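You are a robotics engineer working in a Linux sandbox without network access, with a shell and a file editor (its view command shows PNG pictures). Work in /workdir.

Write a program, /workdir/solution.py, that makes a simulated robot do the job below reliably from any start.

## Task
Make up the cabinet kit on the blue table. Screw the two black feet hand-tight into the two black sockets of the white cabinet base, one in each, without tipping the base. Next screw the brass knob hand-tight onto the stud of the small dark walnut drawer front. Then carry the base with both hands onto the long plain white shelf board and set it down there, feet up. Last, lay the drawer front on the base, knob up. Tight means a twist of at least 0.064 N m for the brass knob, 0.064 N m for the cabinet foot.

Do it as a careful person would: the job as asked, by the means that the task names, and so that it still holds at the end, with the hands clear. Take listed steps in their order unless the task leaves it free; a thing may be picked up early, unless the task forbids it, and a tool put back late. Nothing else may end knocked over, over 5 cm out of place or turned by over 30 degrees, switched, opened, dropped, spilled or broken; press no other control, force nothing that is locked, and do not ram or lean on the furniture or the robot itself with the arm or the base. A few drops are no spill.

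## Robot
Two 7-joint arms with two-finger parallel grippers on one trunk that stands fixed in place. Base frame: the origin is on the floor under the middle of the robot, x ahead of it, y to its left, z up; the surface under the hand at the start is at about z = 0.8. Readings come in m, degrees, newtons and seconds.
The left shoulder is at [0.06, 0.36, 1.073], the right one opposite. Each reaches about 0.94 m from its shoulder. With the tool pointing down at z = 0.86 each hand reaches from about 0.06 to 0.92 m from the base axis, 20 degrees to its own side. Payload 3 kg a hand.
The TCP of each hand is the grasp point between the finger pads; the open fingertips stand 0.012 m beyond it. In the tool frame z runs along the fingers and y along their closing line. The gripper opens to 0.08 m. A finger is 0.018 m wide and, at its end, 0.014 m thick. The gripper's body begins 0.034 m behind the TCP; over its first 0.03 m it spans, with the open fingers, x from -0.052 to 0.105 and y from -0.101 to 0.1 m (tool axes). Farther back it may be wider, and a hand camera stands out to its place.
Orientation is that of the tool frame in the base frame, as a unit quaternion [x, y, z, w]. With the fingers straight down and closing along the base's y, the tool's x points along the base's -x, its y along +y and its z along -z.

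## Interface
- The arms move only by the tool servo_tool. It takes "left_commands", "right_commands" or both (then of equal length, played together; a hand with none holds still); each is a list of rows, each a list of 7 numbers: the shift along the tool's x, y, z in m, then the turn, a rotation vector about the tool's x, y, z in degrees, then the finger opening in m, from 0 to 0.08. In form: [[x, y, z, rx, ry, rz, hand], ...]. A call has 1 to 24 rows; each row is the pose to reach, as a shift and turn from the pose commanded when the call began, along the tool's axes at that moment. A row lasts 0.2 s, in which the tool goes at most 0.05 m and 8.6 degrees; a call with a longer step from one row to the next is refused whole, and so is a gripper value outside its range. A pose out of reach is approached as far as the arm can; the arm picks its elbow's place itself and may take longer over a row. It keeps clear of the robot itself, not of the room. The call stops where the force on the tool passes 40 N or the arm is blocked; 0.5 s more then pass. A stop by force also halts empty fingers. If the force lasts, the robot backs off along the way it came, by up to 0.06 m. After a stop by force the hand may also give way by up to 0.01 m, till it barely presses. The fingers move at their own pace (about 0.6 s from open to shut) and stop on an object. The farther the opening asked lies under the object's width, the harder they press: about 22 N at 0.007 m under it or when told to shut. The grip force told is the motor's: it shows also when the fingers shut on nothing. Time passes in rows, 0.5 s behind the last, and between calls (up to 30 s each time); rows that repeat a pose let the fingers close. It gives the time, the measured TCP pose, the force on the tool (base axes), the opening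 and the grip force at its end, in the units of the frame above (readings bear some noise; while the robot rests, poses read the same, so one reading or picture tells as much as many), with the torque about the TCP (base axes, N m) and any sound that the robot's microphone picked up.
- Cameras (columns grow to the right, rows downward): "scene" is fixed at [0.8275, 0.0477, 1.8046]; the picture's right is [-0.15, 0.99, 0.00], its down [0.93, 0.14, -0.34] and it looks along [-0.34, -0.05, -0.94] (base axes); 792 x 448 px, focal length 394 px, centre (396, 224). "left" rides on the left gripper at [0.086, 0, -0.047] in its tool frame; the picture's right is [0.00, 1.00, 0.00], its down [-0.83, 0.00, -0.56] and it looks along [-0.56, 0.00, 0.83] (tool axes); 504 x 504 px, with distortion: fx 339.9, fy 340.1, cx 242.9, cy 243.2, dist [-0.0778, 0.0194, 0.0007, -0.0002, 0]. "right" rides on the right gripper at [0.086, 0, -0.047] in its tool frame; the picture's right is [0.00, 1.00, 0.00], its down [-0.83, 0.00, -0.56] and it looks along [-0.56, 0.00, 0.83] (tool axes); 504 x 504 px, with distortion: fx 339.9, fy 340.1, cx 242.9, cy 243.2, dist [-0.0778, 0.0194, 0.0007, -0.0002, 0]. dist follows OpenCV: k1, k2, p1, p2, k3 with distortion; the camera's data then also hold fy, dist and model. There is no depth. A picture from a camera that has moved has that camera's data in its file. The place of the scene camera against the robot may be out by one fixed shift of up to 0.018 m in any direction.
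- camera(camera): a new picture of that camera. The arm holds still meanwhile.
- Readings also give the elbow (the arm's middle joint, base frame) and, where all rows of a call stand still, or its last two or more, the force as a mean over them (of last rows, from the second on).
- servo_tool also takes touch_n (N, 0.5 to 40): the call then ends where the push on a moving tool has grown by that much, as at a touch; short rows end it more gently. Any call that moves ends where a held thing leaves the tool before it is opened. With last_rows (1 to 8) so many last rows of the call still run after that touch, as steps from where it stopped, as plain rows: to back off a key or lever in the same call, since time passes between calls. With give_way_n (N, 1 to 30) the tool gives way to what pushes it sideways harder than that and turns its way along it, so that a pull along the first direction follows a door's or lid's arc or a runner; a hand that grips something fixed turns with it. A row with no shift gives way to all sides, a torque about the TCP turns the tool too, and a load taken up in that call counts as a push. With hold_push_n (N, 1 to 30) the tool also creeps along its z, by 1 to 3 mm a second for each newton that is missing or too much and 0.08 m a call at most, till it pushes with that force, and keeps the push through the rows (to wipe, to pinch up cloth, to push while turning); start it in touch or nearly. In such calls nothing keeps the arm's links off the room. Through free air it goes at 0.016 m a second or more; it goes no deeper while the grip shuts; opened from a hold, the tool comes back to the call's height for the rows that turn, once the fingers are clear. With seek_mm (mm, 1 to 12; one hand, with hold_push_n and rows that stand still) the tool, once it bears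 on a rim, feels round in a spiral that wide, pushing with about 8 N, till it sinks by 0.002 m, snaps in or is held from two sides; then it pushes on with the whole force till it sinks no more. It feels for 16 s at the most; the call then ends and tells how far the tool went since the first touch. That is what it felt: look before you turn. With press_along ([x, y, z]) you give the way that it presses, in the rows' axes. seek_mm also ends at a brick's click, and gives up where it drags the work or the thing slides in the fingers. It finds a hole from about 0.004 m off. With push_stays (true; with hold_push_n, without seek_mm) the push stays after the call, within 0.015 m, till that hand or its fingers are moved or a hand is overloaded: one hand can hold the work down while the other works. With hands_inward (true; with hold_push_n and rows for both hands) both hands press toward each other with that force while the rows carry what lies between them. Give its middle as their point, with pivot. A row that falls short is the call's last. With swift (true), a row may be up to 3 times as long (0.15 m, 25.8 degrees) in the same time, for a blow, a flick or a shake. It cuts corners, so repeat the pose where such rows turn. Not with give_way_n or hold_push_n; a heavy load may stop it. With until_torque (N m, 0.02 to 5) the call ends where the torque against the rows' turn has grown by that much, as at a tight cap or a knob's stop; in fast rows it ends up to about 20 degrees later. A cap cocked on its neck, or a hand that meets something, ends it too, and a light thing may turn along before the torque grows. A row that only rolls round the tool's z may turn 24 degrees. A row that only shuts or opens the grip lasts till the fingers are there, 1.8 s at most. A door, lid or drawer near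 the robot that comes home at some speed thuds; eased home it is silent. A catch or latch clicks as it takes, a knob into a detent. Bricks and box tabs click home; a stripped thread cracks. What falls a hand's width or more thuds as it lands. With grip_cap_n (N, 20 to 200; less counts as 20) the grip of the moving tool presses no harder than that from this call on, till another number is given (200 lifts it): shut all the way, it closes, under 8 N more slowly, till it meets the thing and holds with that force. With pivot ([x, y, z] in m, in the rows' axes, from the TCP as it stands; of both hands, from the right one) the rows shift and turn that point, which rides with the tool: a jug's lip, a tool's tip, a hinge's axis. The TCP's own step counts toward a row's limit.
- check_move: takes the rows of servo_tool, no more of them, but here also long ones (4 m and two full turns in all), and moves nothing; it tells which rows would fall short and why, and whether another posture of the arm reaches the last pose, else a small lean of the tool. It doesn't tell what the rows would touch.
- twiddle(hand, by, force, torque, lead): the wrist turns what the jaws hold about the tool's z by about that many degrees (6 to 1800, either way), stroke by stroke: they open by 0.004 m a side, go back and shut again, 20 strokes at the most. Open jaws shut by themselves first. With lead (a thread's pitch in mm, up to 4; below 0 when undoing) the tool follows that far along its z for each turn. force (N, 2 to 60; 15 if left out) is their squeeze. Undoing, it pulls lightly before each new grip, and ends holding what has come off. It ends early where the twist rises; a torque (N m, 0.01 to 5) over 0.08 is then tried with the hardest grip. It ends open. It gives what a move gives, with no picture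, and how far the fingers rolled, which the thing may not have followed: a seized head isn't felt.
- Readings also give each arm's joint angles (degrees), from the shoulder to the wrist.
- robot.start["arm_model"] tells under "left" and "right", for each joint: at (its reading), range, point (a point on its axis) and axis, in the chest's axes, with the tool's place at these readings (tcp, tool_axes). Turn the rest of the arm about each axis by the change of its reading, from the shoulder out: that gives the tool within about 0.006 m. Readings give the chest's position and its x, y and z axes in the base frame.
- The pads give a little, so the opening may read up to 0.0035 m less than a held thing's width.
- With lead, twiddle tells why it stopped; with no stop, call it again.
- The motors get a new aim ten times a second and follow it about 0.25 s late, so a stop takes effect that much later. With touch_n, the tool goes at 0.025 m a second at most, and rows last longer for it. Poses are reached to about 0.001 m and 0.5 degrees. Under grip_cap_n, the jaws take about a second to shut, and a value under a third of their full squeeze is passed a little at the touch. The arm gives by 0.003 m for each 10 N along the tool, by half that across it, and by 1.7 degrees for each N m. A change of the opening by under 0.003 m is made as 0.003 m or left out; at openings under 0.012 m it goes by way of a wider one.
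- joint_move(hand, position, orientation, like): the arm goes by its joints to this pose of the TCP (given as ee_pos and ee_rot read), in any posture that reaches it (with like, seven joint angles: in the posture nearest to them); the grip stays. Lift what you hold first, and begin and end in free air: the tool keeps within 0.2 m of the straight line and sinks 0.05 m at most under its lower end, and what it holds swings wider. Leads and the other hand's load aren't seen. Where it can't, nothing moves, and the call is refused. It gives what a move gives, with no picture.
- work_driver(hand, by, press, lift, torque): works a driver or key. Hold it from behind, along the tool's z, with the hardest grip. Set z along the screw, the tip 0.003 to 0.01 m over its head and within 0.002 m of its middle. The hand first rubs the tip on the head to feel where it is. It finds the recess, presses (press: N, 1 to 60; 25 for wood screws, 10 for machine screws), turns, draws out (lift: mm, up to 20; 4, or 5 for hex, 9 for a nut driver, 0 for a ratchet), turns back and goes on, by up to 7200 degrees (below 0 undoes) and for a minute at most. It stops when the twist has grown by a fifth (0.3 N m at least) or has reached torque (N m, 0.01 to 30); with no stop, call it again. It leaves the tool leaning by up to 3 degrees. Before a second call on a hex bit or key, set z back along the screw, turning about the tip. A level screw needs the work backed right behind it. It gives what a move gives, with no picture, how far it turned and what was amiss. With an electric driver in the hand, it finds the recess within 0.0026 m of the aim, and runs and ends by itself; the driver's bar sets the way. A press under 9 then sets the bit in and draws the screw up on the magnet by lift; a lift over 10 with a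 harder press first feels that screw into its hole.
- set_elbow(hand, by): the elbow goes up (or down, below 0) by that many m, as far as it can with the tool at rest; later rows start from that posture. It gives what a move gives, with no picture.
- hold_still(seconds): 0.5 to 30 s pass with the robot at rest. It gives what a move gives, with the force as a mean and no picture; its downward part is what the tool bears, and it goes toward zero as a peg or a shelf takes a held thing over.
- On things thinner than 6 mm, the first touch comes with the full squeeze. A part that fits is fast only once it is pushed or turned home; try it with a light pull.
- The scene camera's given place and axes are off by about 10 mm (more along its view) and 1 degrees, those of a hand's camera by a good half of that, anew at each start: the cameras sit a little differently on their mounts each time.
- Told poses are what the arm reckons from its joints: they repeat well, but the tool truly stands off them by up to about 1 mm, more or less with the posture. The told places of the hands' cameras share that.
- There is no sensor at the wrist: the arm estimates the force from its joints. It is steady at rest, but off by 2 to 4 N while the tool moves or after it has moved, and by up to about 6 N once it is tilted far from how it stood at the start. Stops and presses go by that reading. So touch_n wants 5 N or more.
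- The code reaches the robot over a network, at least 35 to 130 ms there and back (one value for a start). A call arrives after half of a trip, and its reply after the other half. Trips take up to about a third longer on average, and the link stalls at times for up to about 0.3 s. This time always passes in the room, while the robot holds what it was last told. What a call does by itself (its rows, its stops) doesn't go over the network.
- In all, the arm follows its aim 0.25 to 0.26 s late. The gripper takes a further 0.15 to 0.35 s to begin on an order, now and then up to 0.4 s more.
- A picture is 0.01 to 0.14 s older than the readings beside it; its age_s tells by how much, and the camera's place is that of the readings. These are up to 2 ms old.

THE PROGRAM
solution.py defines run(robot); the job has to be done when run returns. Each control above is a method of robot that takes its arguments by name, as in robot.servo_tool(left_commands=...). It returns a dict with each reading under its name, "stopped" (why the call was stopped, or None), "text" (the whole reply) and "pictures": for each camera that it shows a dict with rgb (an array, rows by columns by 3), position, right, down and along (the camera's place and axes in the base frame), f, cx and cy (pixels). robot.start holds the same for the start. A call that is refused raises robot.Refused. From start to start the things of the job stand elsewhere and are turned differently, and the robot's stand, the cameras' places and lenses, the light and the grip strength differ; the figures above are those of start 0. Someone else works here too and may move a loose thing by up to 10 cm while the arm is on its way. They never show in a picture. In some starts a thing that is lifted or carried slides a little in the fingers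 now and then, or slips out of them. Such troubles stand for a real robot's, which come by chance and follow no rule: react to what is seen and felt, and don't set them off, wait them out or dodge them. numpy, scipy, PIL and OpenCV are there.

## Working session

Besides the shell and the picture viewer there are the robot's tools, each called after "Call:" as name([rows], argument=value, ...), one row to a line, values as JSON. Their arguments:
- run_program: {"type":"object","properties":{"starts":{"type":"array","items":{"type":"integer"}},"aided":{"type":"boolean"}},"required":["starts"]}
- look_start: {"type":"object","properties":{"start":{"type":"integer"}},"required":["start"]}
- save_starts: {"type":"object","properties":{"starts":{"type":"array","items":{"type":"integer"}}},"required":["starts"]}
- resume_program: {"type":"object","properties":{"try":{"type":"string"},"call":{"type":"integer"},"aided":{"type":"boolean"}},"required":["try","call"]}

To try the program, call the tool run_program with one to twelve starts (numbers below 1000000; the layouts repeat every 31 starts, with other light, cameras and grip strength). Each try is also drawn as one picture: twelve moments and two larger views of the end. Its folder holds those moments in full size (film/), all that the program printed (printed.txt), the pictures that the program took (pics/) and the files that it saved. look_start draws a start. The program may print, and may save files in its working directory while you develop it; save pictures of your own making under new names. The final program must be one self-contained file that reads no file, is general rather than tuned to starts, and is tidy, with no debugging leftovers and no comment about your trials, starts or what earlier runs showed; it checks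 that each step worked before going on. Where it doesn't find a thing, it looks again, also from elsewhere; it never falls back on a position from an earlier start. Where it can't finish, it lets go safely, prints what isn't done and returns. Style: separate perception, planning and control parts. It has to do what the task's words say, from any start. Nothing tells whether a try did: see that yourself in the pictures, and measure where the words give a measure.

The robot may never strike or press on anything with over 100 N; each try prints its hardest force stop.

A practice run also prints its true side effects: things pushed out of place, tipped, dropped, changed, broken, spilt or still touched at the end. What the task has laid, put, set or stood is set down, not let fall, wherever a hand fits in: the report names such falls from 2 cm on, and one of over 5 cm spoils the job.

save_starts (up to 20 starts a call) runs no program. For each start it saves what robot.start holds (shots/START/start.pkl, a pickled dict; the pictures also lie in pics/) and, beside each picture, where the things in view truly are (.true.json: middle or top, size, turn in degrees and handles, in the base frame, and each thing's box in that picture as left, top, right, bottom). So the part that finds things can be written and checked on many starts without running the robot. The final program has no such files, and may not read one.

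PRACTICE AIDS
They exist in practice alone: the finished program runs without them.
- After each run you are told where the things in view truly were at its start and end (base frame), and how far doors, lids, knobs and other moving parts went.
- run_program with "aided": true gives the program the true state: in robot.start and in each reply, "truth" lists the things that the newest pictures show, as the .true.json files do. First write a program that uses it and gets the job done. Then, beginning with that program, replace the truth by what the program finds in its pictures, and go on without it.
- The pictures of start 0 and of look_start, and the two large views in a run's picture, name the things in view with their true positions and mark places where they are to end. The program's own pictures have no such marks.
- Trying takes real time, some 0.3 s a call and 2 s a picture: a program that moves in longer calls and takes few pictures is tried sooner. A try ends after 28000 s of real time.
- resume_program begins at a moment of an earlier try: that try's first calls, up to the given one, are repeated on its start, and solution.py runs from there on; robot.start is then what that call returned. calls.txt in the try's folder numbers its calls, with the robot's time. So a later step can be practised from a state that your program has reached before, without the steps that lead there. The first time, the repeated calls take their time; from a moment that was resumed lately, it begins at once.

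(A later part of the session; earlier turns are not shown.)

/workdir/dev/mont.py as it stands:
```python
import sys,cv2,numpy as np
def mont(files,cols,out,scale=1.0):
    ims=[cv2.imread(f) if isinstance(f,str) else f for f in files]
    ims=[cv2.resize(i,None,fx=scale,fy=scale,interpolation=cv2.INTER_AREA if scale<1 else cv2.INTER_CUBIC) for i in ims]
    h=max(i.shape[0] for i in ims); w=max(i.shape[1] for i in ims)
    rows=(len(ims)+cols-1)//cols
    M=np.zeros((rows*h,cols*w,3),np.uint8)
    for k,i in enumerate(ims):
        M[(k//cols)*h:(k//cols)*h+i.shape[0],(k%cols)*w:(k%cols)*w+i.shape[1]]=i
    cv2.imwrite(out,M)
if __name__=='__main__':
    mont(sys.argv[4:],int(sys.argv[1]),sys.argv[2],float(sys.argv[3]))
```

View /workdir/dev/m.png

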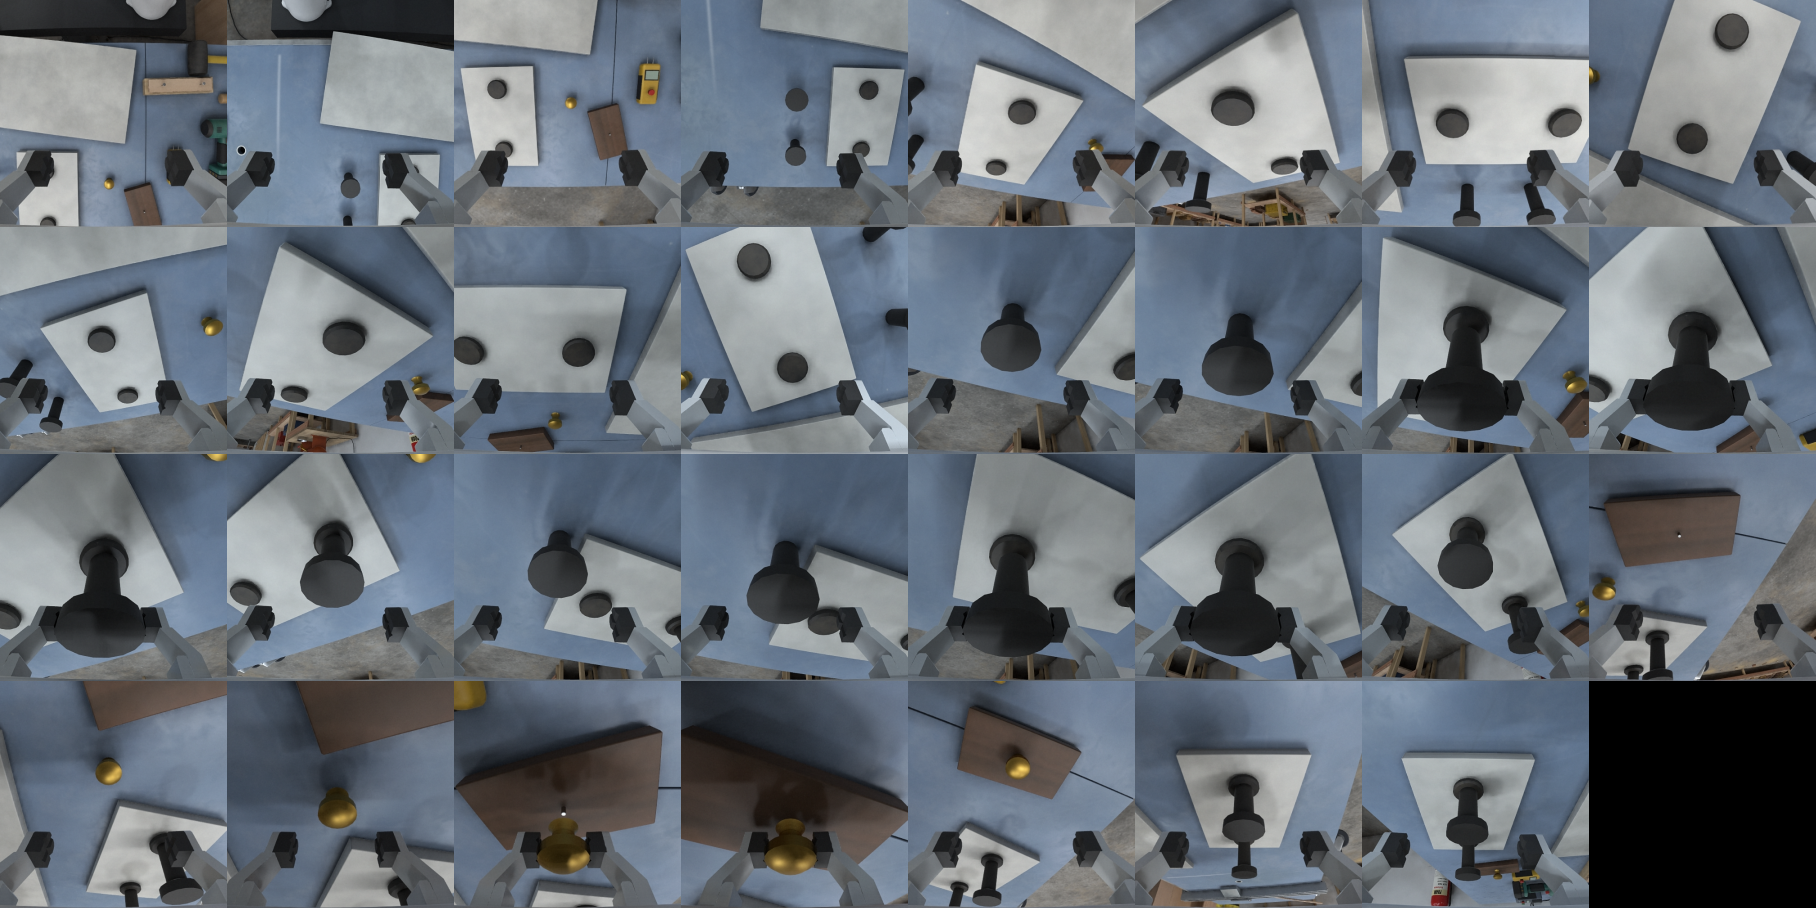

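```bash
cd /workdir && ls -la . src dev runs && cat src/a_head.py
```

```text
.:
total 40
drwxr-xr-x  8 agent agent 4096 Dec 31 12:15 .
drwxr-xr-x 22 root  root  4096 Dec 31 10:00 ..
drwxr-xr-x  2 agent agent 4096 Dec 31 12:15 dev
drwxr-xr-x  2 agent agent 4096 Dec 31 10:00 pics
drwxr-xr-x 16 agent agent 4096 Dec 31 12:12 runs
drwxr-xr-x 33 agent agent 4096 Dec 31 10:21 shots
-rw-r--r--  1 agent agent 7453 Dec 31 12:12 solution.py
drwxr-xr-x  2 agent agent 4096 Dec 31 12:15 src
drwxr-xr-x  3 agent agent 4096 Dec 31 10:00 start0

dev:
total 2908
drwxr-xr-x 2 agent agent    4096 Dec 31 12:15 .
drwxr-xr-x 8 agent agent    4096 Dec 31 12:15 ..
-rw-r--r-- 1 agent agent     476 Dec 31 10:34 camlib.py
-rw-r--r-- 1 agent agent    1536 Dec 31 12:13 colors.py
-rw-r--r-- 1 agent agent    6513 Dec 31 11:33 exp1.py
-rw-r--r-- 1 agent agent    5313 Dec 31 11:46 exp2.py
-rw-r--r-- 1 agent agent    6477 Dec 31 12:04 exp3.py
-rw-r--r-- 1 agent agent    1519 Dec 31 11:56 exp4.py
-rw-r--r-- 1 agent agent    4603 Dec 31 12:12 exp5.py
-rw-r--r-- 1 agent agent    2850 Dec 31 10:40 lib0.py
-rw-r--r-- 1 agent agent 2013929 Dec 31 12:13 m.png
-rw-r--r-- 1 agent agent  885288 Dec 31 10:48 m2.png
-rw-r--r-- 1 agent agent     625 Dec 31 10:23 mont.py
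-rw-r--r-- 1 agent agent    1218 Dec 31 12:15 off.py
-rw-r--r-- 1 agent agent     724 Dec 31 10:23 summ.py
-rw-r--r-- 1 agent agent    1063 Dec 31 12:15 t1.py

runs:
total 64
drwxr-xr-x 16 agent agent 4096 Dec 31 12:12 .
drwxr-xr-x  8 agent agent 4096 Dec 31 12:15 ..
drwxr-xr-x  4 agent agent 4096 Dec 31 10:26 003_start0
drwxr-xr-x  4 agent agent 4096 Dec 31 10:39 004_start0
drwxr-xr-x  4 agent agent 4096 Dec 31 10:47 005_start0
drwxr-xr-x  4 agent agent 4096 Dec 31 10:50 006_start0
drwxr-xr-x  4 agent agent 4096 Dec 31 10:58 007_start0
drwxr-xr-x  4 agent agent 4096 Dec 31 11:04 008_start0
drwxr-xr-x  4 agent agent 4096 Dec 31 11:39 009_start1
drwxr-xr-x  4 agent agent 4096 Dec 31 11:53 010_start1
drwxr-xr-x  4 agent agent 4096 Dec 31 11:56 011_start1
drwxr-xr-x  4 agent agent 4096 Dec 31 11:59 012_start0
drwxr-xr-x  4 agent agent 4096 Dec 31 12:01 013_start1
drwxr-xr-x  4 agent agent 4096 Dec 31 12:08 014_start1
drwxr-xr-x  4 agent agent 4096 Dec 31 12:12 015_start1
drwxr-xr-x  4 agent agent 4096 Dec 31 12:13 016_start1

src:
total 28
drwxr-xr-x 2 agent agent 4096 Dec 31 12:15 .
drwxr-xr-x 8 agent agent 4096 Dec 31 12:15 ..
-rw-r--r-- 1 agent agent 6683 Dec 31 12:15 a_head.py
-rw-r--r-- 1 agent agent 9725 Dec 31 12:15 b_perception.py
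"""Make up the cabinet kit: feet into the base, knob onto the drawer front,
base onto the shelf with both hands, drawer front onto the base.

The file has five parts: geometry and the kit's shapes, perception, planning,
control, and the job. Lengths are in m, angles in degrees, forces in N.
"""
from dataclasses import dataclass, field
from itertools import product

import cv2
import numpy as np
from scipy import ndimage
from scipy.spatial import ConvexHull
from scipy.spatial.transform import Rotation

# =============================================================================
# Geometry and the kit's shapes
# =============================================================================

UP = np.array([0.0, 0.0, 1.0])
HANDS = ("left", "right")


def turn(vector):
    """Rotation matrix of a rotation vector in degrees."""
    return Rotation.from_rotvec(np.array(vector, float), degrees=True).as_matrix()


def turn_vector(matrix):
    return Rotation.from_matrix(matrix).as_rotvec(degrees=True)


def wrap(angle, period=360.0):
    return (angle + period / 2) % period - period / 2


def heading(vector):
    return float(np.degrees(np.arctan2(vector[1], vector[0])))


def direction(angle):
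    return turn(UP * angle)[:, 0]


def at_height(point, z):
    return np.array([point[0], point[1], z])


def apart(a, b):
    """Distance of points as seen from above."""
    return np.linalg.norm(np.asarray(a)[..., :2] - np.asarray(b)[..., :2], axis=-1)


def lean_of(axis):
    """The level rotation vector that takes the vertical to this axis."""
    hinge = np.cross(UP, axis)
    size = np.linalg.norm(hinge)
    angle = np.degrees(np.arctan2(size, axis[2]))
    return hinge / size * angle if size > 1e-9 else np.array([angle, 0.0, 0.0])


@dataclass(eq=False)
class Pose:
    p: np.ndarray
    R: np.ndarray = field(default_factory=lambda: np.eye(3))

    def apply(self, points):
        return np.asarray(points) @ self.R.T + self.p

    def __matmul__(self, other):
        return Pose(self.apply(other.p), self.R @ other.R)

    def inverse(self):
        return Pose(-self.R.T @ self.p, self.R.T)

    def shifted(self, by):
        return Pose(self.p + by, self.R)

    def at(self, z):
        return Pose(at_height(self.p, z), self.R)

    @property
    def axis(self):
        return self.R[:, 2]

    @property
    def yaw(self):
        return heading(self.R[:, 0])

    @property
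    def tilt(self):
        return float(np.linalg.norm(lean_of(self.axis)))


def level_pose(point, z, yaw=0.0):
    return Pose(at_height(point, z), turn(UP * yaw))


class Piece:
    """A convex solid of one colour, with sample points along its edges."""

    def __init__(self, vertices, colour, spacing, edges_above=-1.0):
        self.vertices, self.colour = np.array(vertices, float), colour
        hull = ConvexHull(self.vertices)
        self.planes = np.unique(hull.equations.round(7), axis=0)
        samples = []
        for face, neighbours in enumerate(hull.neighbors):
            for other in neighbours[neighbours > face]:
                first, second = hull.equations[[face, other], :3]
                a, b = self.vertices[np.intersect1d(hull.simplices[face], hull.simplices[other])]
                if first @ second > 0.9999 or min(a[2], b[2]) < edges_above:
                    continue
                length = np.linalg.norm(b - a)
                count = max(1, round(length / spacing))
                samples += [(a + (b - a) * (k + 0.5) / count, (b - a) / length, first, second)
                            for k in range(count)]
        self.points, self.tangents, self.face_a, self.face_b = np.swapaxes(samples, 0, 1)

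    def crossed_by(self, eye, rays, until):
        """Which of the lines eye + t * ray, with 0 < t < until, pass through the solid."""
        slope = rays @ self.planes[:, :3].T
        slope[slope == 0] = 1e-12
        t = -(self.planes[:, :3] @ eye + self.planes[:, 3] + 1e-4) / slope
        enters = np.where(slope < 0, t, 0).max(axis=1)
        leaves = np.where(slope > 0, t, until).min(axis=1)
        return enters < np.minimum(leaves, until)


def slab(size, colour, spacing):
    """A board. Only its top edges are used: the lower ones lie in its own shadow."""
    corners = np.array(list(product((-0.5, 0.5), (-0.5, 0.5), (0, 1)))) * size
    return [Piece(corners, colour, spacing, edges_above=size[2] / 2)]


def lathe(profile, colour, spacing, origin=(0, 0, 0)):
    """A round part, from (radius, height) pairs, bottom first."""
    circle = np.array([direction(angle) for angle in range(0, 360, 10)])
    rings = [circle * radius + UP * z + origin for radius, z in profile]
    return [Piece(np.vstack([low, high]), colour, spacing)
            for low, high in zip(rings, rings[1:]) if high[0, 2] > low[0, 2]]


def vertices_of(shape):
    return np.vstack([piece.vertices for piece in shape])


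TABLE_Z = 0.8
SHELF_SIZE = np.array([0.55, 0.30, 0.016])
BASE_SIZE = np.array([0.30, 0.20, 0.018])
FRONT_SIZE = np.array([0.16, 0.09, 0.018])
SOCKET_RADIUS = 0.025
SOCKETS = np.array([[0.09, 0, 0.03], [-0.09, 0, 0.03]])   # their tops, on the base
STUD_FOOT, STUD_TIP = UP * 0.018, UP * 0.024              # on the drawer front
SOCKET_PROFILE = [(SOCKET_RADIUS, -0.012), (SOCKET_RADIUS, 0)]
FOOT_PROFILE = [(0.014, 0), (0.014, 0.064), (0.0278, 0.064), (0.0278, 0.078)]
KNOB_PROFILE = [(0.011, 0), (0.008, 0.005), (0.008, 0.011), (0.016, 0.016), (0.016, 0.022),
                (0.009, 0.027), (0.001, 0.029)]

SHELF_SHAPE = slab(SHELF_SIZE, "white", 0.012)
BASE_SHAPE = slab(BASE_SIZE, "white", 0.008) + [
    piece for socket in SOCKETS for piece in lathe(SOCKET_PROFILE, "black", 0.003, socket)]
FRONT_SHAPE = slab(FRONT_SIZE, "walnut", 0.004)
FITTED_FOOT_SHAPES = [lathe(FOOT_PROFILE, "black", 0.004, socket) for socket in SOCKETS]
FITTED_KNOB_SHAPE = lathe(KNOB_PROFILE, "brass", 0.002, STUD_FOOT)


@dataclass(eq=False)
class Part:
    """A kind of screw-on part. Its frame has the origin under it and z along its axis."""
    name: str
    hand: str
    shape: list
    width: float        # of the head, by which it is held
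    head: float         # height of the head's middle
    opening: float      # of the fingers round the head
    pitch: float        # of the thread
    seat_push: float    # keeps the board from turning until the twist is well over hand-tight
    lying_tilt: float   # of its axis when it lies on its side


FOOT = Part("foot", "right", lathe(FOOT_PROFILE, "black", 0.004), 0.056, 0.071, 0.08, 0.003, 4, 79)
KNOB = Part("knob", "left", lathe(KNOB_PROFILE, "brass", 0.002), 0.032, 0.019, 0.052, 0.002, 13, 75)
THREAD_TURN = 540.0     # from where a thread takes to its seat
```

```bash
cd /workdir && cat src/b_perception.py && cat dev/off.py dev/t1.py
```

```text
# =============================================================================
# Perception
# =============================================================================

# How far a fit may stray from its guess: x, y, z in m, then turns about them in degrees.
STANDING = (0.05, 0.05, 1e-5, 1e-3, 1e-3, 1e-3)
UPRIGHT = (0.05, 0.05, 0.02, 1e-3, 1e-3, 1e-3)
FLAT = (0.05, 0.05, 1e-5, 1e-3, 1e-3, 20)
LEVEL = (0.05, 0.05, 0.02, 1e-3, 1e-3, 20)
FREE = (0.05, 0.05, 0.02, 30, 30, 30)
MOUNT_PLAY = (0.005, 0.005, 0.005, 0.7, 0.7, 0.7)

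COARSE = (24, 16, 12, 8, 5, 3, 2.5, 2.5)      # edge search ranges of a fit's rounds, px
FINE = (10, 6, 4, 2.5, 2.5, 2.5)

CELL = 0.004                                   # of the maps of the table
MAP_X, MAP_Y = np.arange(0.10, 1.08, CELL), np.arange(-0.62, 0.62, CELL)
MAP_XY = np.stack(np.meshgrid(MAP_X, MAP_Y, indexing="ij"), axis=-1)


def map_index(points):
    points = np.asarray(points)
    return tuple(np.clip(np.rint((points[..., k] - axis[0]) / CELL).astype(int), 0, len(axis) - 1)
                 for k, axis in enumerate((MAP_X, MAP_Y)))


class Camera:
    """What has been learnt of a hand camera: the error of its mount, and its colour cast."""

    TABLE_COLOUR = np.array([126.0, 145.0, 167.0])

    def __init__(self):
        self.mount = Pose(np.zeros(3))
        self.calibrated = False
        self.gains = None

    def balance(self, rgb):
        """The first picture sets the gains: its commonest bluish colour is the table."""
        if self.gains is None:
            pixels = cv2.blur(rgb, (7, 7))[::3, ::3].reshape(-1, 3)
            pixels = pixels[pixels[:, 1] > 60]
            warmth = np.log((pixels[:, 0] + 1) / (pixels[:, 2] + 1))
            table = pixels[np.abs(warmth - np.percentile(warmth, 15)) < 0.08]
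            self.gains = (self.TABLE_COLOUR / np.median(table, axis=0)).astype(np.float32)
        return rgb * self.gains


class View:
    """A hand camera's picture, undistorted and sorted into the colours of the kit."""

    def __init__(self, picture, camera, tool, opening):
        self.camera, self.tool = camera, tool
        axes = np.array([picture["right"], picture["down"], picture["along"]]).T
        self.told = Pose(np.array(picture["position"]), Rotation.from_matrix(axes).as_matrix())
        self.f, self.centre = picture["f"], np.array([picture["cx"], picture["cy"]])
        pinhole = np.array([[self.f, 0, picture["cx"]], [0, self.f, picture["cy"]], [0, 0, 1]])
        lens = pinhole.copy()
        lens[1, 1] = picture.get("fy", self.f)
        rgb = cv2.undistort(np.asarray(picture["rgb"], np.float32), lens,
                            np.array(picture.get("dist", np.zeros(5)), float), None, pinhole)
        self.rgb = camera.balance(rgb)
        self.clear = self._beside_fingers(opening)
        self._sort_colours()

    @property
    def pose(self):
        return self.told @ self.camera.mount

    def _beside_fingers(self, opening):
        margin = 0.001 if self.camera.calibrated else 0.008
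        sections = [(0.012, -0.001, 0.014), (-0.009, -0.001, 0.015), (-0.04, 0.006, 0.03)]
        clear = np.ones(self.rgb.shape[:2], np.uint8)
        for side, stretch in product((-1, 1), (sections[:2], sections[1:])):
            corners = [(x * (0.01 + margin), side * (opening / 2 + y), z + margin)
                       for z, inner, outer in stretch
                       for y in (inner - margin, outer + margin) for x in (-1, 1)]
            pixels = self.project(self.tool.apply(corners)).astype(np.int32)
            cv2.fillConvexPoly(clear, cv2.convexHull(pixels), 0)
        clear[:3] = clear[-24:] = clear[:, :3] = clear[:, -3:] = 0
        return clear.astype(np.float32)

    def _sort_colours(self):
        """masks tell where each colour is; contrasts fall sharply at that colour's outline."""
        red, green, blue = cv2.split(cv2.GaussianBlur(self.rgb, (0, 0), 0.8) + 6)
        warmth, yellow = np.log(red / blue), np.log(green / np.sqrt(red * blue))
        brass = (warmth > 0.3) & (yellow > 0.07)
        table = (warmth < -0.14) & (green > 42) & (np.abs(yellow) < 0.08)
        walnut = (warmth > 0.1) & (yellow < 0.05) & (green < 140) & (red > 1.08 * green)
        grey = ~(brass | table | walnut) & (warmth < 0.25)
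        masks = dict(brass=brass, table=table, walnut=walnut,
                     black=grey & (green < 108), white=grey & (green > 92))
        self.masks = {name: mask * self.clear for name, mask in masks.items()}
        self.contrasts = dict(white=red, black=-blue, walnut=2 * (red - blue) - 0.3 * blue,
                              brass=2 * (green - blue))

    def project(self, points):
        local = self.pose.inverse().apply(points)
        return self.centre + self.f * local[..., :2] / np.maximum(local[..., 2:], 1e-4)

    def on_level(self, pixel, z):
        """The point at height z that a pixel shows."""
        pose = self.pose
        ray = pose.R @ np.append((np.asarray(pixel) - self.centre) / self.f, 1)
        return pose.p + ray * (z - pose.p[2]) / ray[2]

    def pixels_per_metre(self, point):
        return self.f / max(self.pose.inverse().apply(point)[2], 1e-3)


def sample(image, pixels):
    return ndimage.map_coordinates(image, [pixels[..., 1], pixels[..., 0]], order=1)


def outline(view, shape, pose):
    """Yield for each piece its colour, its visible outline points and their normals in the picture."""
    eye = pose.inverse().apply(view.pose.p)
    for piece in shape:
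        rays = piece.points - eye
        chosen = np.flatnonzero(np.sum(rays * piece.face_a, 1) * np.sum(rays * piece.face_b, 1) < 0)
        for other in shape:
            if other is not piece and len(chosen):
                until = np.inf if other.colour == piece.colour else 0.999
                chosen = chosen[~other.crossed_by(eye, rays[chosen], until)]
        outward = np.cross(piece.tangents[chosen], rays[chosen])
        outward *= np.sign(np.sum(outward * (piece.face_a + piece.face_b)[chosen], 1))[:, None]
        normals = (outward @ pose.R.T @ view.pose.R)[:, :2]
        normals /= np.linalg.norm(normals, axis=1, keepdims=True) + 1e-12
        points = pose.apply(piece.points[chosen])
        seen = sample(view.clear, view.project(points)) > 0.99
        if seen.any():
            yield piece.colour, points[seen], normals[seen]


def edge_offsets(view, colour, points, normals, span):
    """How many px outward of each outline point the colour's edge lies; NaN where there is none."""
    steps = np.arange(-span - 2, span + 2.01, 0.5)
    pixels = view.project(points)[:, None] + steps[:, None] * normals[:, None]
    contrast, mask = sample(view.contrasts[colour], pixels), sample(view.masks[colour], pixels)
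    fall = contrast[:, 2:-4] - contrast[:, 4:-2]
    before, here, after = fall[:, :-2], fall[:, 1:-1], fall[:, 2:]
    steps = steps[4:-4]
    merit = (here * (here >= before) * (here > after) * mask[:, :-8] * (1 - 0.7 * mask[:, 8:])
             * sample(view.clear, pixels[:, 8:]) * (1 - 0.5 * np.abs(steps) / span))
    best = np.arange(len(points)), merit.argmax(axis=1)
    bend = np.maximum(2 * here[best] - before[best] - after[best], 1e-6)
    offsets = steps[best[1]] + 0.25 * (after[best] - before[best]) / bend
    return np.where(merit[best] > 2.5, offsets, np.nan)


def edge_equations(views, shape, pose, span):
    """The edge offsets of all views, and how they change with the pose and with the camera's mount."""
    offsets, slopes = [np.zeros(0)], [np.zeros((0, 12))]
    for view in views:
        camera = view.pose
        for colour, points, normals in outline(view, shape, pose):
            local = camera.inverse().apply(points)
            depth = local[:, 2:]
            inward = -np.sum(normals * local[:, :2], 1, keepdims=True) / depth
            by_local = view.f / depth * np.hstack([normals, inward])
            by_world = by_local @ camera.R.T
            offsets.append(edge_offsets(view, colour, points, normals, span))
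            slopes.append(np.hstack([by_world, np.radians(np.cross(points - pose.p, by_world)),
                                     -by_local, -np.radians(np.cross(local, by_local))]))
    return np.concatenate(offsets), np.vstack(slopes)


def difference(pose, origin):
    return np.concatenate([pose.p - origin.p, turn_vector(pose.R @ origin.R.T)])


def fit(views, shape, guess, play, spans=COARSE, camera=None):
    """Move a shape till its outline lies on the pictures' edges; with camera, its mount too.

    Returns the pose and the share of the outline that the pictures bear out.
    """
    pose = guess
    play = np.array(play + MOUNT_PLAY if camera else play)
    for span in spans:
        offsets, slopes = edge_equations(views, shape, pose, span)
        found = np.isfinite(offsets)
        if found.sum() < 10:
            return pose, 0.0
        offsets, slopes = offsets[found], slopes[found, :len(play)] * play
        strayed = difference(pose, guess)
        if camera:
            strayed = np.concatenate([strayed, difference(camera.mount, Pose(np.zeros(3)))])
        step = np.zeros(len(play))
        for scale in (span, span / 2, span / 4, span / 4):
            weighted = slopes.T / (1 + ((offsets - slopes @ step) / scale) ** 2)
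            step = np.linalg.solve(weighted @ slopes + np.eye(len(play)),
                                   weighted @ offsets - strayed / play)
        step *= play
        pose = Pose(pose.p + step[:3], turn(step[3:6]) @ pose.R)
        if camera:
            camera.mount = camera.mount @ Pose(step[6:9], turn(step[9:]))
    offsets, _ = edge_equations(views, shape, pose, spans[-1])
    return pose, float(np.sum(np.abs(offsets) < 0.7 * spans[-1]) / max(len(offsets), 20))

import sys,pickle,time,glob; sys.path.insert(0,'/workdir/dev')
import numpy as np
np.set_printoptions(precision=4,suppress=True,linewidth=170)
for f in sorted(glob.glob('/workdir/src/[a-e]_*.py')): exec(compile(open(f).read(),f,'exec'))
from mont import mont
def mkview(s,cams):
    h=list(s['pictures'])[0]
    return View(s['pictures'][h],cams[h],Pose(np.array(s[h+'_ee_pos']),Rotation.from_quat(s[h+'_ee_rot']).as_matrix()),s[h+'_gripper_width'])
def tp(s,name):
    return [level_pose(t['centre'],t['foot_top_z'][0],t['yaw']) for t in s['truth'] if name in t['name']]
def draw(v,items=(),sc=1):
    im=np.clip(v.rgb[...,::-1]*(0.6+0.4*v.clear[...,None]),0,255).astype(np.uint8); im=cv2.resize(im,None,fx=sc,fy=sc,interpolation=cv2.INTER_CUBIC)
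    for shape,pose in items:
        for c,P,N in outline(v,shape,pose):
            for u in v.project(P): cv2.circle(im,tuple(np.rint((u+.5)*sc-.5).astype(int).tolist()),1,(0,0,255),-1)
    return im
def classes(v):
    im=np.full(v.rgb.shape,(200,0,200),np.uint8)
    for n,c in dict(table=(200,120,60),white=(255,255,255),black=(0,0,0),walnut=(30,60,140),brass=(0,220,255)).items(): im[v.masks[n]>0]=c
    im[(v.masks['white']*v.masks['black'])>0]=128
    return im
from off import *
S=pickle.load(open('/workdir/runs/009_start1/shots.pkl','rb'))
cams={h:Camera() for h in HANDS}
V=[mkview(s,cams) for s in S]
print([c.gains for c in cams.values()])
for h,idx in (('left',[2,4,5,6,7]),('right',[3,8,9,10,11])):
    t=time.time(); g=tp(S[4],'base')[0]
    p,q=fit([V[i] for i in idx],BASE_SHAPE,g,LEVEL,COARSE+(2.5,2.5),cams[h]); cams[h].calibrated=True
    print(h,p.p,p.yaw,q,cams[h].mount.p,turn_vector(cams[h].mount.R),time.time()-t)
    for i in idx:
        o,_=edge_equations([V[i]],BASE_SHAPE[:1],p,2.5); o2,_=edge_equations([V[i]],BASE_SHAPE[1:],p,2.5)
        print('  ',i,np.round([np.nanmean(o),np.nanstd(o),np.nanmean(o2),np.nanstd(o2)],2),(fit([V[i]],BASE_SHAPE,p,FLAT,FINE)[0].p-g.p)*1000)
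V=[mkview(s,cams) for s in S]
ims=[]
for i in (2,5,12,14,20,24,25,26):
    it=[(BASE_SHAPE,p) for p in tp(S[i],'base')]+[(FOOT.shape,p) for p in tp(S[i],'foot')]+[(KNOB.shape,p) for p in tp(S[i],'knob')]+[(FRONT_SHAPE,p) for p in tp(S[i],'drawer')]
    ims+=[draw(V[i],it),classes(V[i])]
mont(ims,4,'/workdir/dev/m.png',0.8)
```

```bash
cd /workdir && cat dev/lib0.py dev/exp1.py; nproc; free -g
```

```text
import numpy as np, cv2, pickle
from scipy.spatial.transform import Rotation as Rot
DOWN = np.diag([-1.0, 1.0, -1.0])
def Rz(d): return Rot.from_euler('z', d, degrees=True).as_matrix()
def Ry(d): return Rot.from_euler('y', d, degrees=True).as_matrix()
def Rx(d): return Rot.from_euler('x', d, degrees=True).as_matrix()
def ori(yaw=0, pitch=0, roll=0): return Rz(yaw) @ DOWN @ Ry(pitch) @ Rx(roll)
class Bot:
    def __init__(s, robot):
        s.r = robot; s.last = robot.start; s.open = {h: min(0.08,robot.start[h+'_gripper_width']) if robot.start[h+'_grip_force']<1 else 0.0 for h in ('left','right')}; s.n=0; s.shots=[]
    def pose(s, h):
        return np.array(s.last[h+'_ee_pos']), Rot.from_quat(s.last[h+'_ee_rot']).as_matrix()
    def call(s, name, **kw):
        r = getattr(s.r, name)(**kw)
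        if 'left_ee_pos' in r: s.last = r
        return r
    def rep(s, h, tag=''):
        r=s.last
        print(tag, 't',r['time'], h, r[h+'_ee_pos'], np.round(Rot.from_matrix(s.pose(h)[1]@DOWN.T).as_euler('xyz',degrees=True),1), 'F', r[h+'_ft_force'], 'T', r[h+'_wrist_torque'], 'w', r[h+'_gripper_width'], 'g', r[h+'_grip_force'], 'stop', r['stopped'])
    def rows(s, h, p, R, w, n, a0=0, a1=1):
        p0, R0 = s.pose(h)
        d = R0.T @ (np.array(p) - p0); rv = Rot.from_matrix(R0.T @ R).as_rotvec(degrees=True)
        return [[*(d*a), *(rv*a), w] for a in np.linspace(a0, a1, n+1)[1:]]
    def move(s, step=0.04, ang=8, hold=0, **goals):
        kw = {k: goals.pop(k) for k in list(goals) if k not in ('left','right')}
        for h,g in goals.items():
            if len(g)>2: s.open[h]=g[2]
        while True:
            n = 1
            for h, g in goals.items():
                p0, R0 = s.pose(h)
                n = max(n, int(np.ceil(np.linalg.norm(np.array(g[0])-p0)/step)), int(np.ceil(np.degrees(Rot.from_matrix(R0.T@g[1]).magnitude())/ang)))
            m = min(n, 24-hold)
            cmd={}
            for h,g in goals.items():
                rows=s.rows(h,g[0],g[1],s.open[h],m,0,m/n)
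                cmd[h+'_commands']=[[float(v) for v in r] for r in rows+[rows[-1]]*hold]
            r = s.call('servo_tool', **cmd, **kw)
            if m == n or r['stopped']: return r
    def pic(s, c):
        r = s.call('camera', camera=c)
        s.shots.append(r)
        return r['pictures'][c]
    def dump(s):
        pickle.dump(s.shots, open('shots.pkl','wb'))
def tr(r,*names):
    print('   T',' | '.join(f"{t['name'].split()[-1]} {t['centre']} {t.get('yaw')} {t.get('tilt')} {t.get('foot_top_z')}" for t in r.get('truth',[]) if any(n in t['name'] for n in names)))
def extra(r):
    x=[l for l in r['text'].split('\n') if not l.startswith(('left_','right_','chest','time','left joints','right joints','stopped'))]
    if x: print('   X',x)
def true(r,name):
    return [t for t in r['truth'] if name in t['name']]
SH={'left':np.array([0.06,0.36]),'right':np.array([0.06,-0.36])}
def az(h,p): d=np.array(p[:2])-SH[h]; return np.degrees(np.arctan2(d[1],d[0]))
def wrap(a,per=360): return (a+per/2)%per-per/2
class Lost(Exception): pass
def run(robot):
    b=Bot(robot)
    try: job(b)
    except Lost as e:
        print('LOST',e); h=e.args[0]; p,R=b.pose(h); b.call('hold_still',seconds=1.5); tr(b.last,'foot','knob','drawer','base')
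        b.move(**{h:(p+[0,0,0.08],R,0.08)}); b.pic(h); b.move(**{h:(p+[0,0,0.1],Rz(50)@R,0.08)}); b.pic(h)
    finally: b.dump()
def job(b):
    def mv(**k):
        r=b.move(**k)
        if r['stopped']:
            if 'left the tool' in r['stopped']: raise Lost('right' if 'right hand' in r['stopped'] else 'left')
            if 'touch_n' not in k: print('STOP',r['stopped'])
        return r
    def T(n): return true(b.last,n)
    def yaw(h):
        y=Rot.from_matrix(b.pose(h)[1]@DOWN.T).as_euler('xyz',degrees=True)[2]
        e=az(h,b.pose(h)[0])+b.last[h+'_joint angles'][6]*(1 if h=='left' else -1)
        return e+wrap(y-e)
    def go(h,rows,**k): return b.call('servo_tool',**{h+'_commands':[[float(v) for v in r] for r in rows]},**k)
    def roll(h,a,st,**k):
        n=int(np.ceil(abs(a)/st)); return go(h,[[0,0,0,0,0,-a*i/n,b.open[h]] for i in range(1,n+1)],**k)
    def grip(h,w): b.open[h]=w; return go(h,[[0,0,0,0,0,0,w]])
    def view(h,t,y,dist,pitch):
        R=ori(y,pitch); c=np.array(t)-R@np.array([-0.64,0,0.77])*dist
        return (c-R@np.array([0.086,0,-0.047]),R)
    def screw(h,part,board,pitch,w,push,start_yaw):
        p0=b.pose(h)[0]; a=az(h,p0); lo,hi=(a-100,a+190) if h=='right' else (a-190,a+100)
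        done=0
        def st(tag):
            t=min(T(part),key=lambda t:np.linalg.norm(np.array(t['centre'][:2])-p0[:2])); d=T(board)[0]; r=b.last
            print(tag,round(done),'board',d['yaw'],'rel',(d['yaw']-t['yaw'])%360,t['foot_top_z'][0],'z',r[h+'_ee_pos'][2],'F',r[h+'_ft_force'],'Tz',r[h+'_wrist_torque'][2],'w',r[h+'_gripper_width'],(r['stopped'] or '')[20:70]); extra(r)
        st('start')
        while done<525:
            if done:
                go(h,[[0,0,-0.002,0,0,0,0]]); grip(h,w); roll(h,hi-yaw(h),22)
                p,R=b.pose(h); mv(**{h:([p0[0],p0[1],p0[2]-pitch*done/360],ori(hi))}); grip(h,0)
            s=min(yaw(h)-lo,526-done); roll(h,-s,15,hold_push_n=5); done+=s; st('run')
        for i in range(3):
            roll(h,-10,3,hold_push_n=push); done+=10; st('end')
        b.pic(h)
        go(h,[[0,0,-0.0003*push,0,0,0,0]])
    mv(left=([0.5,0.2,1.2],ori(0,34)),right=([0.5,-0.25,1.2],ori(0,34))); b.pic('left'); b.pic('right')
    mv(left=([0.68,0.18,1.15],ori(0,20)),right=([0.68,-0.22,1.15],ori(0,20))); b.pic('left'); b.pic('right'); b.rep('left')
    park={'left':([0.45,0.42,1.08],ori()),'right':([0.45,-0.45,1.08],ori())}
    c=np.array(T('base')[0]['centre'])
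    for h,o,s in (('left','right',-1),('right','left',1)):
        mv(**{o:park[o]})
        for y,d,pi in ((-20,0.3,0),(30,0.2,-10),(90,0.24,5),(160,0.25,25)):
            mv(**{h:view(h,c+[-0.06,0,0],s*y,d,pi)}); b.pic(h)
    mv(right=([0.65,-0.2,1.0],ori(30)))
    for k in range(2):
        f=max([t for t in T('foot') if t['centre'][2]<0.85],key=lambda t:t['centre'][0])['centre']
        mv(right=([f[0],f[1],0.97],ori(20))); mv(right=([f[0],f[1],0.93],ori(20))); b.pic('right')
        f=max([t for t in T('foot') if t['centre'][2]<0.85],key=lambda t:t['centre'][0])['centre']
        mv(right=([f[0],f[1],0.90],ori(20))); b.pic('right'); mv(right=([f[0],f[1],0.872],ori(20)),step=0.015); grip('right',0); b.rep('right','foot')
        mv(right=([f[0],f[1],0.914],ori(20)),step=0.015)
        B=T('base')[0]; socks=[np.array(B['centre'])+Rz(B['yaw'])@[s*0.09,0,0] for s in (1,-1)]
        socks=[s for s in socks if all(np.linalg.norm(s[:2]-t['centre'][:2])>0.02 for t in T('foot'))]
        s=min(socks,key=lambda s:s[0])
        mv(right=([s[0],s[1],0.914],ori(20)),step=0.03); b.pic('right')
        for d in [(0,0),(0,2),(0,-2),(2,0),(-2,0)]:
            xy=s[:2]+np.array(d)/1000
            mv(right=([*xy,0.912],ori(20))); mv(right=([*xy,0.897],ori(20)),step=0.002,touch_n=6); print('touch',b.pose('right')[0])
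            if b.pose('right')[0][2]>0.9045: break
        screw('right','foot','base',0.003,0.075,5,20)
        if k==0:
            B=T('base')[0]; p,R=b.pose('right'); dth=-90-wrap(B['yaw'],180); c=np.array(B['centre']); c[2]=p[2]; rows=[]
            for a in np.linspace(0,1,21)[1:]:
                q=c+Rz(a*dth)@(p-c); rows.append([*(R.T@(q-p)),0,0,-a*dth,0])
            for a in (1,2,3): rows.append([*(R.T@(q-p+[-0.015*a,0,0])),0,0,-dth,0])
            r=go('right',rows); b.rep('right','turned'); tr(r,'base','foot'); b.pic('right')
        grip('right',0.08); p,R=b.pose('right'); mv(right=(p+[0,0,0.07],R)); b.pic('right')
    mv(right=park['right'])
    D=T('drawer')[0]; c=np.array(D['centre']); y=wrap(D['yaw']+90,180); Rt=Ry(-12)@ori(y)
    mv(left=([c[0],c[1],0.95],Rt)); b.pic('left'); mv(left=([c[0],c[1],0.845],Rt)); mv(left=([c[0],c[1],0.82],Rt),step=0.003,touch_n=6); b.rep('left','on drawer'); tr(b.last,'drawer')
    r=go('left',[[*(Rt.T@[-0.008*i,0,0]),0,0,0,0.08] for i in (0,0,1,2,3,4,5)],hold_push_n=10,press_along=[float(v) for v in Rt.T@[0,0,-1]]); b.rep('left','dragged'); tr(r,'drawer')
    p,R=b.pose('left'); mv(left=(p+[0,0,0.06],R))
    k=T('knob')[0]['centre']; mv(left=([k[0],k[1],0.93],ori(-90))); b.pic('left'); k=T('knob')[0]['centre']
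    mv(left=([k[0],k[1],0.86],ori(-90),0.055)); b.pic('left'); mv(left=([k[0],k[1],0.820],ori(-90)),step=0.015); grip('left',0)
    mv(left=([k[0],k[1],0.862],ori(-90)),step=0.015); c=np.array(T('drawer')[0]['centre'])
    mv(left=([c[0],c[1],0.862],ori(-90)),step=0.03); b.pic('left')
    for d in [(0,0),(0,1.5),(0,-1.5),(1.5,0),(-1.5,0)]:
        xy=c[:2]+np.array(d)/1000
        mv(left=([*xy,0.848],ori(-90))); mv(left=([*xy,0.832],ori(-90)),step=0.002,touch_n=6); print('touch',b.pose('left')[0])
        if b.pose('left')[0][2]>0.8397: break
    screw('left','knob','drawer',0.002,0.05,12,-90)
    grip('left',0.08); p,R=b.pose('left'); mv(left=(p+[0,0,0.13],R)); b.pic('left')
    B=T('base')[0]; c=np.array(B['centre']); y=wrap(B['yaw']-90,180); u=Rz(y)@[0,1,0]; tilt=-10
    def hands(d,z): return dict(left=([*(c+u*d)[:2],z],ori(y-90,tilt)),right=([*(c-u*d)[:2],z],ori(y+90,tilt)))
    roll('left',y-90-yaw('left'),20)
    mv(**hands(0.172,0.97)); b.pic('left'); b.pic('right'); tr(b.last,'base','drawer','shelf')
    print('READY')
2
               total        used        free      shared  buff/cache   available
Mem:               3           0           3           0           0           3
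Swap:              0           0           0
```

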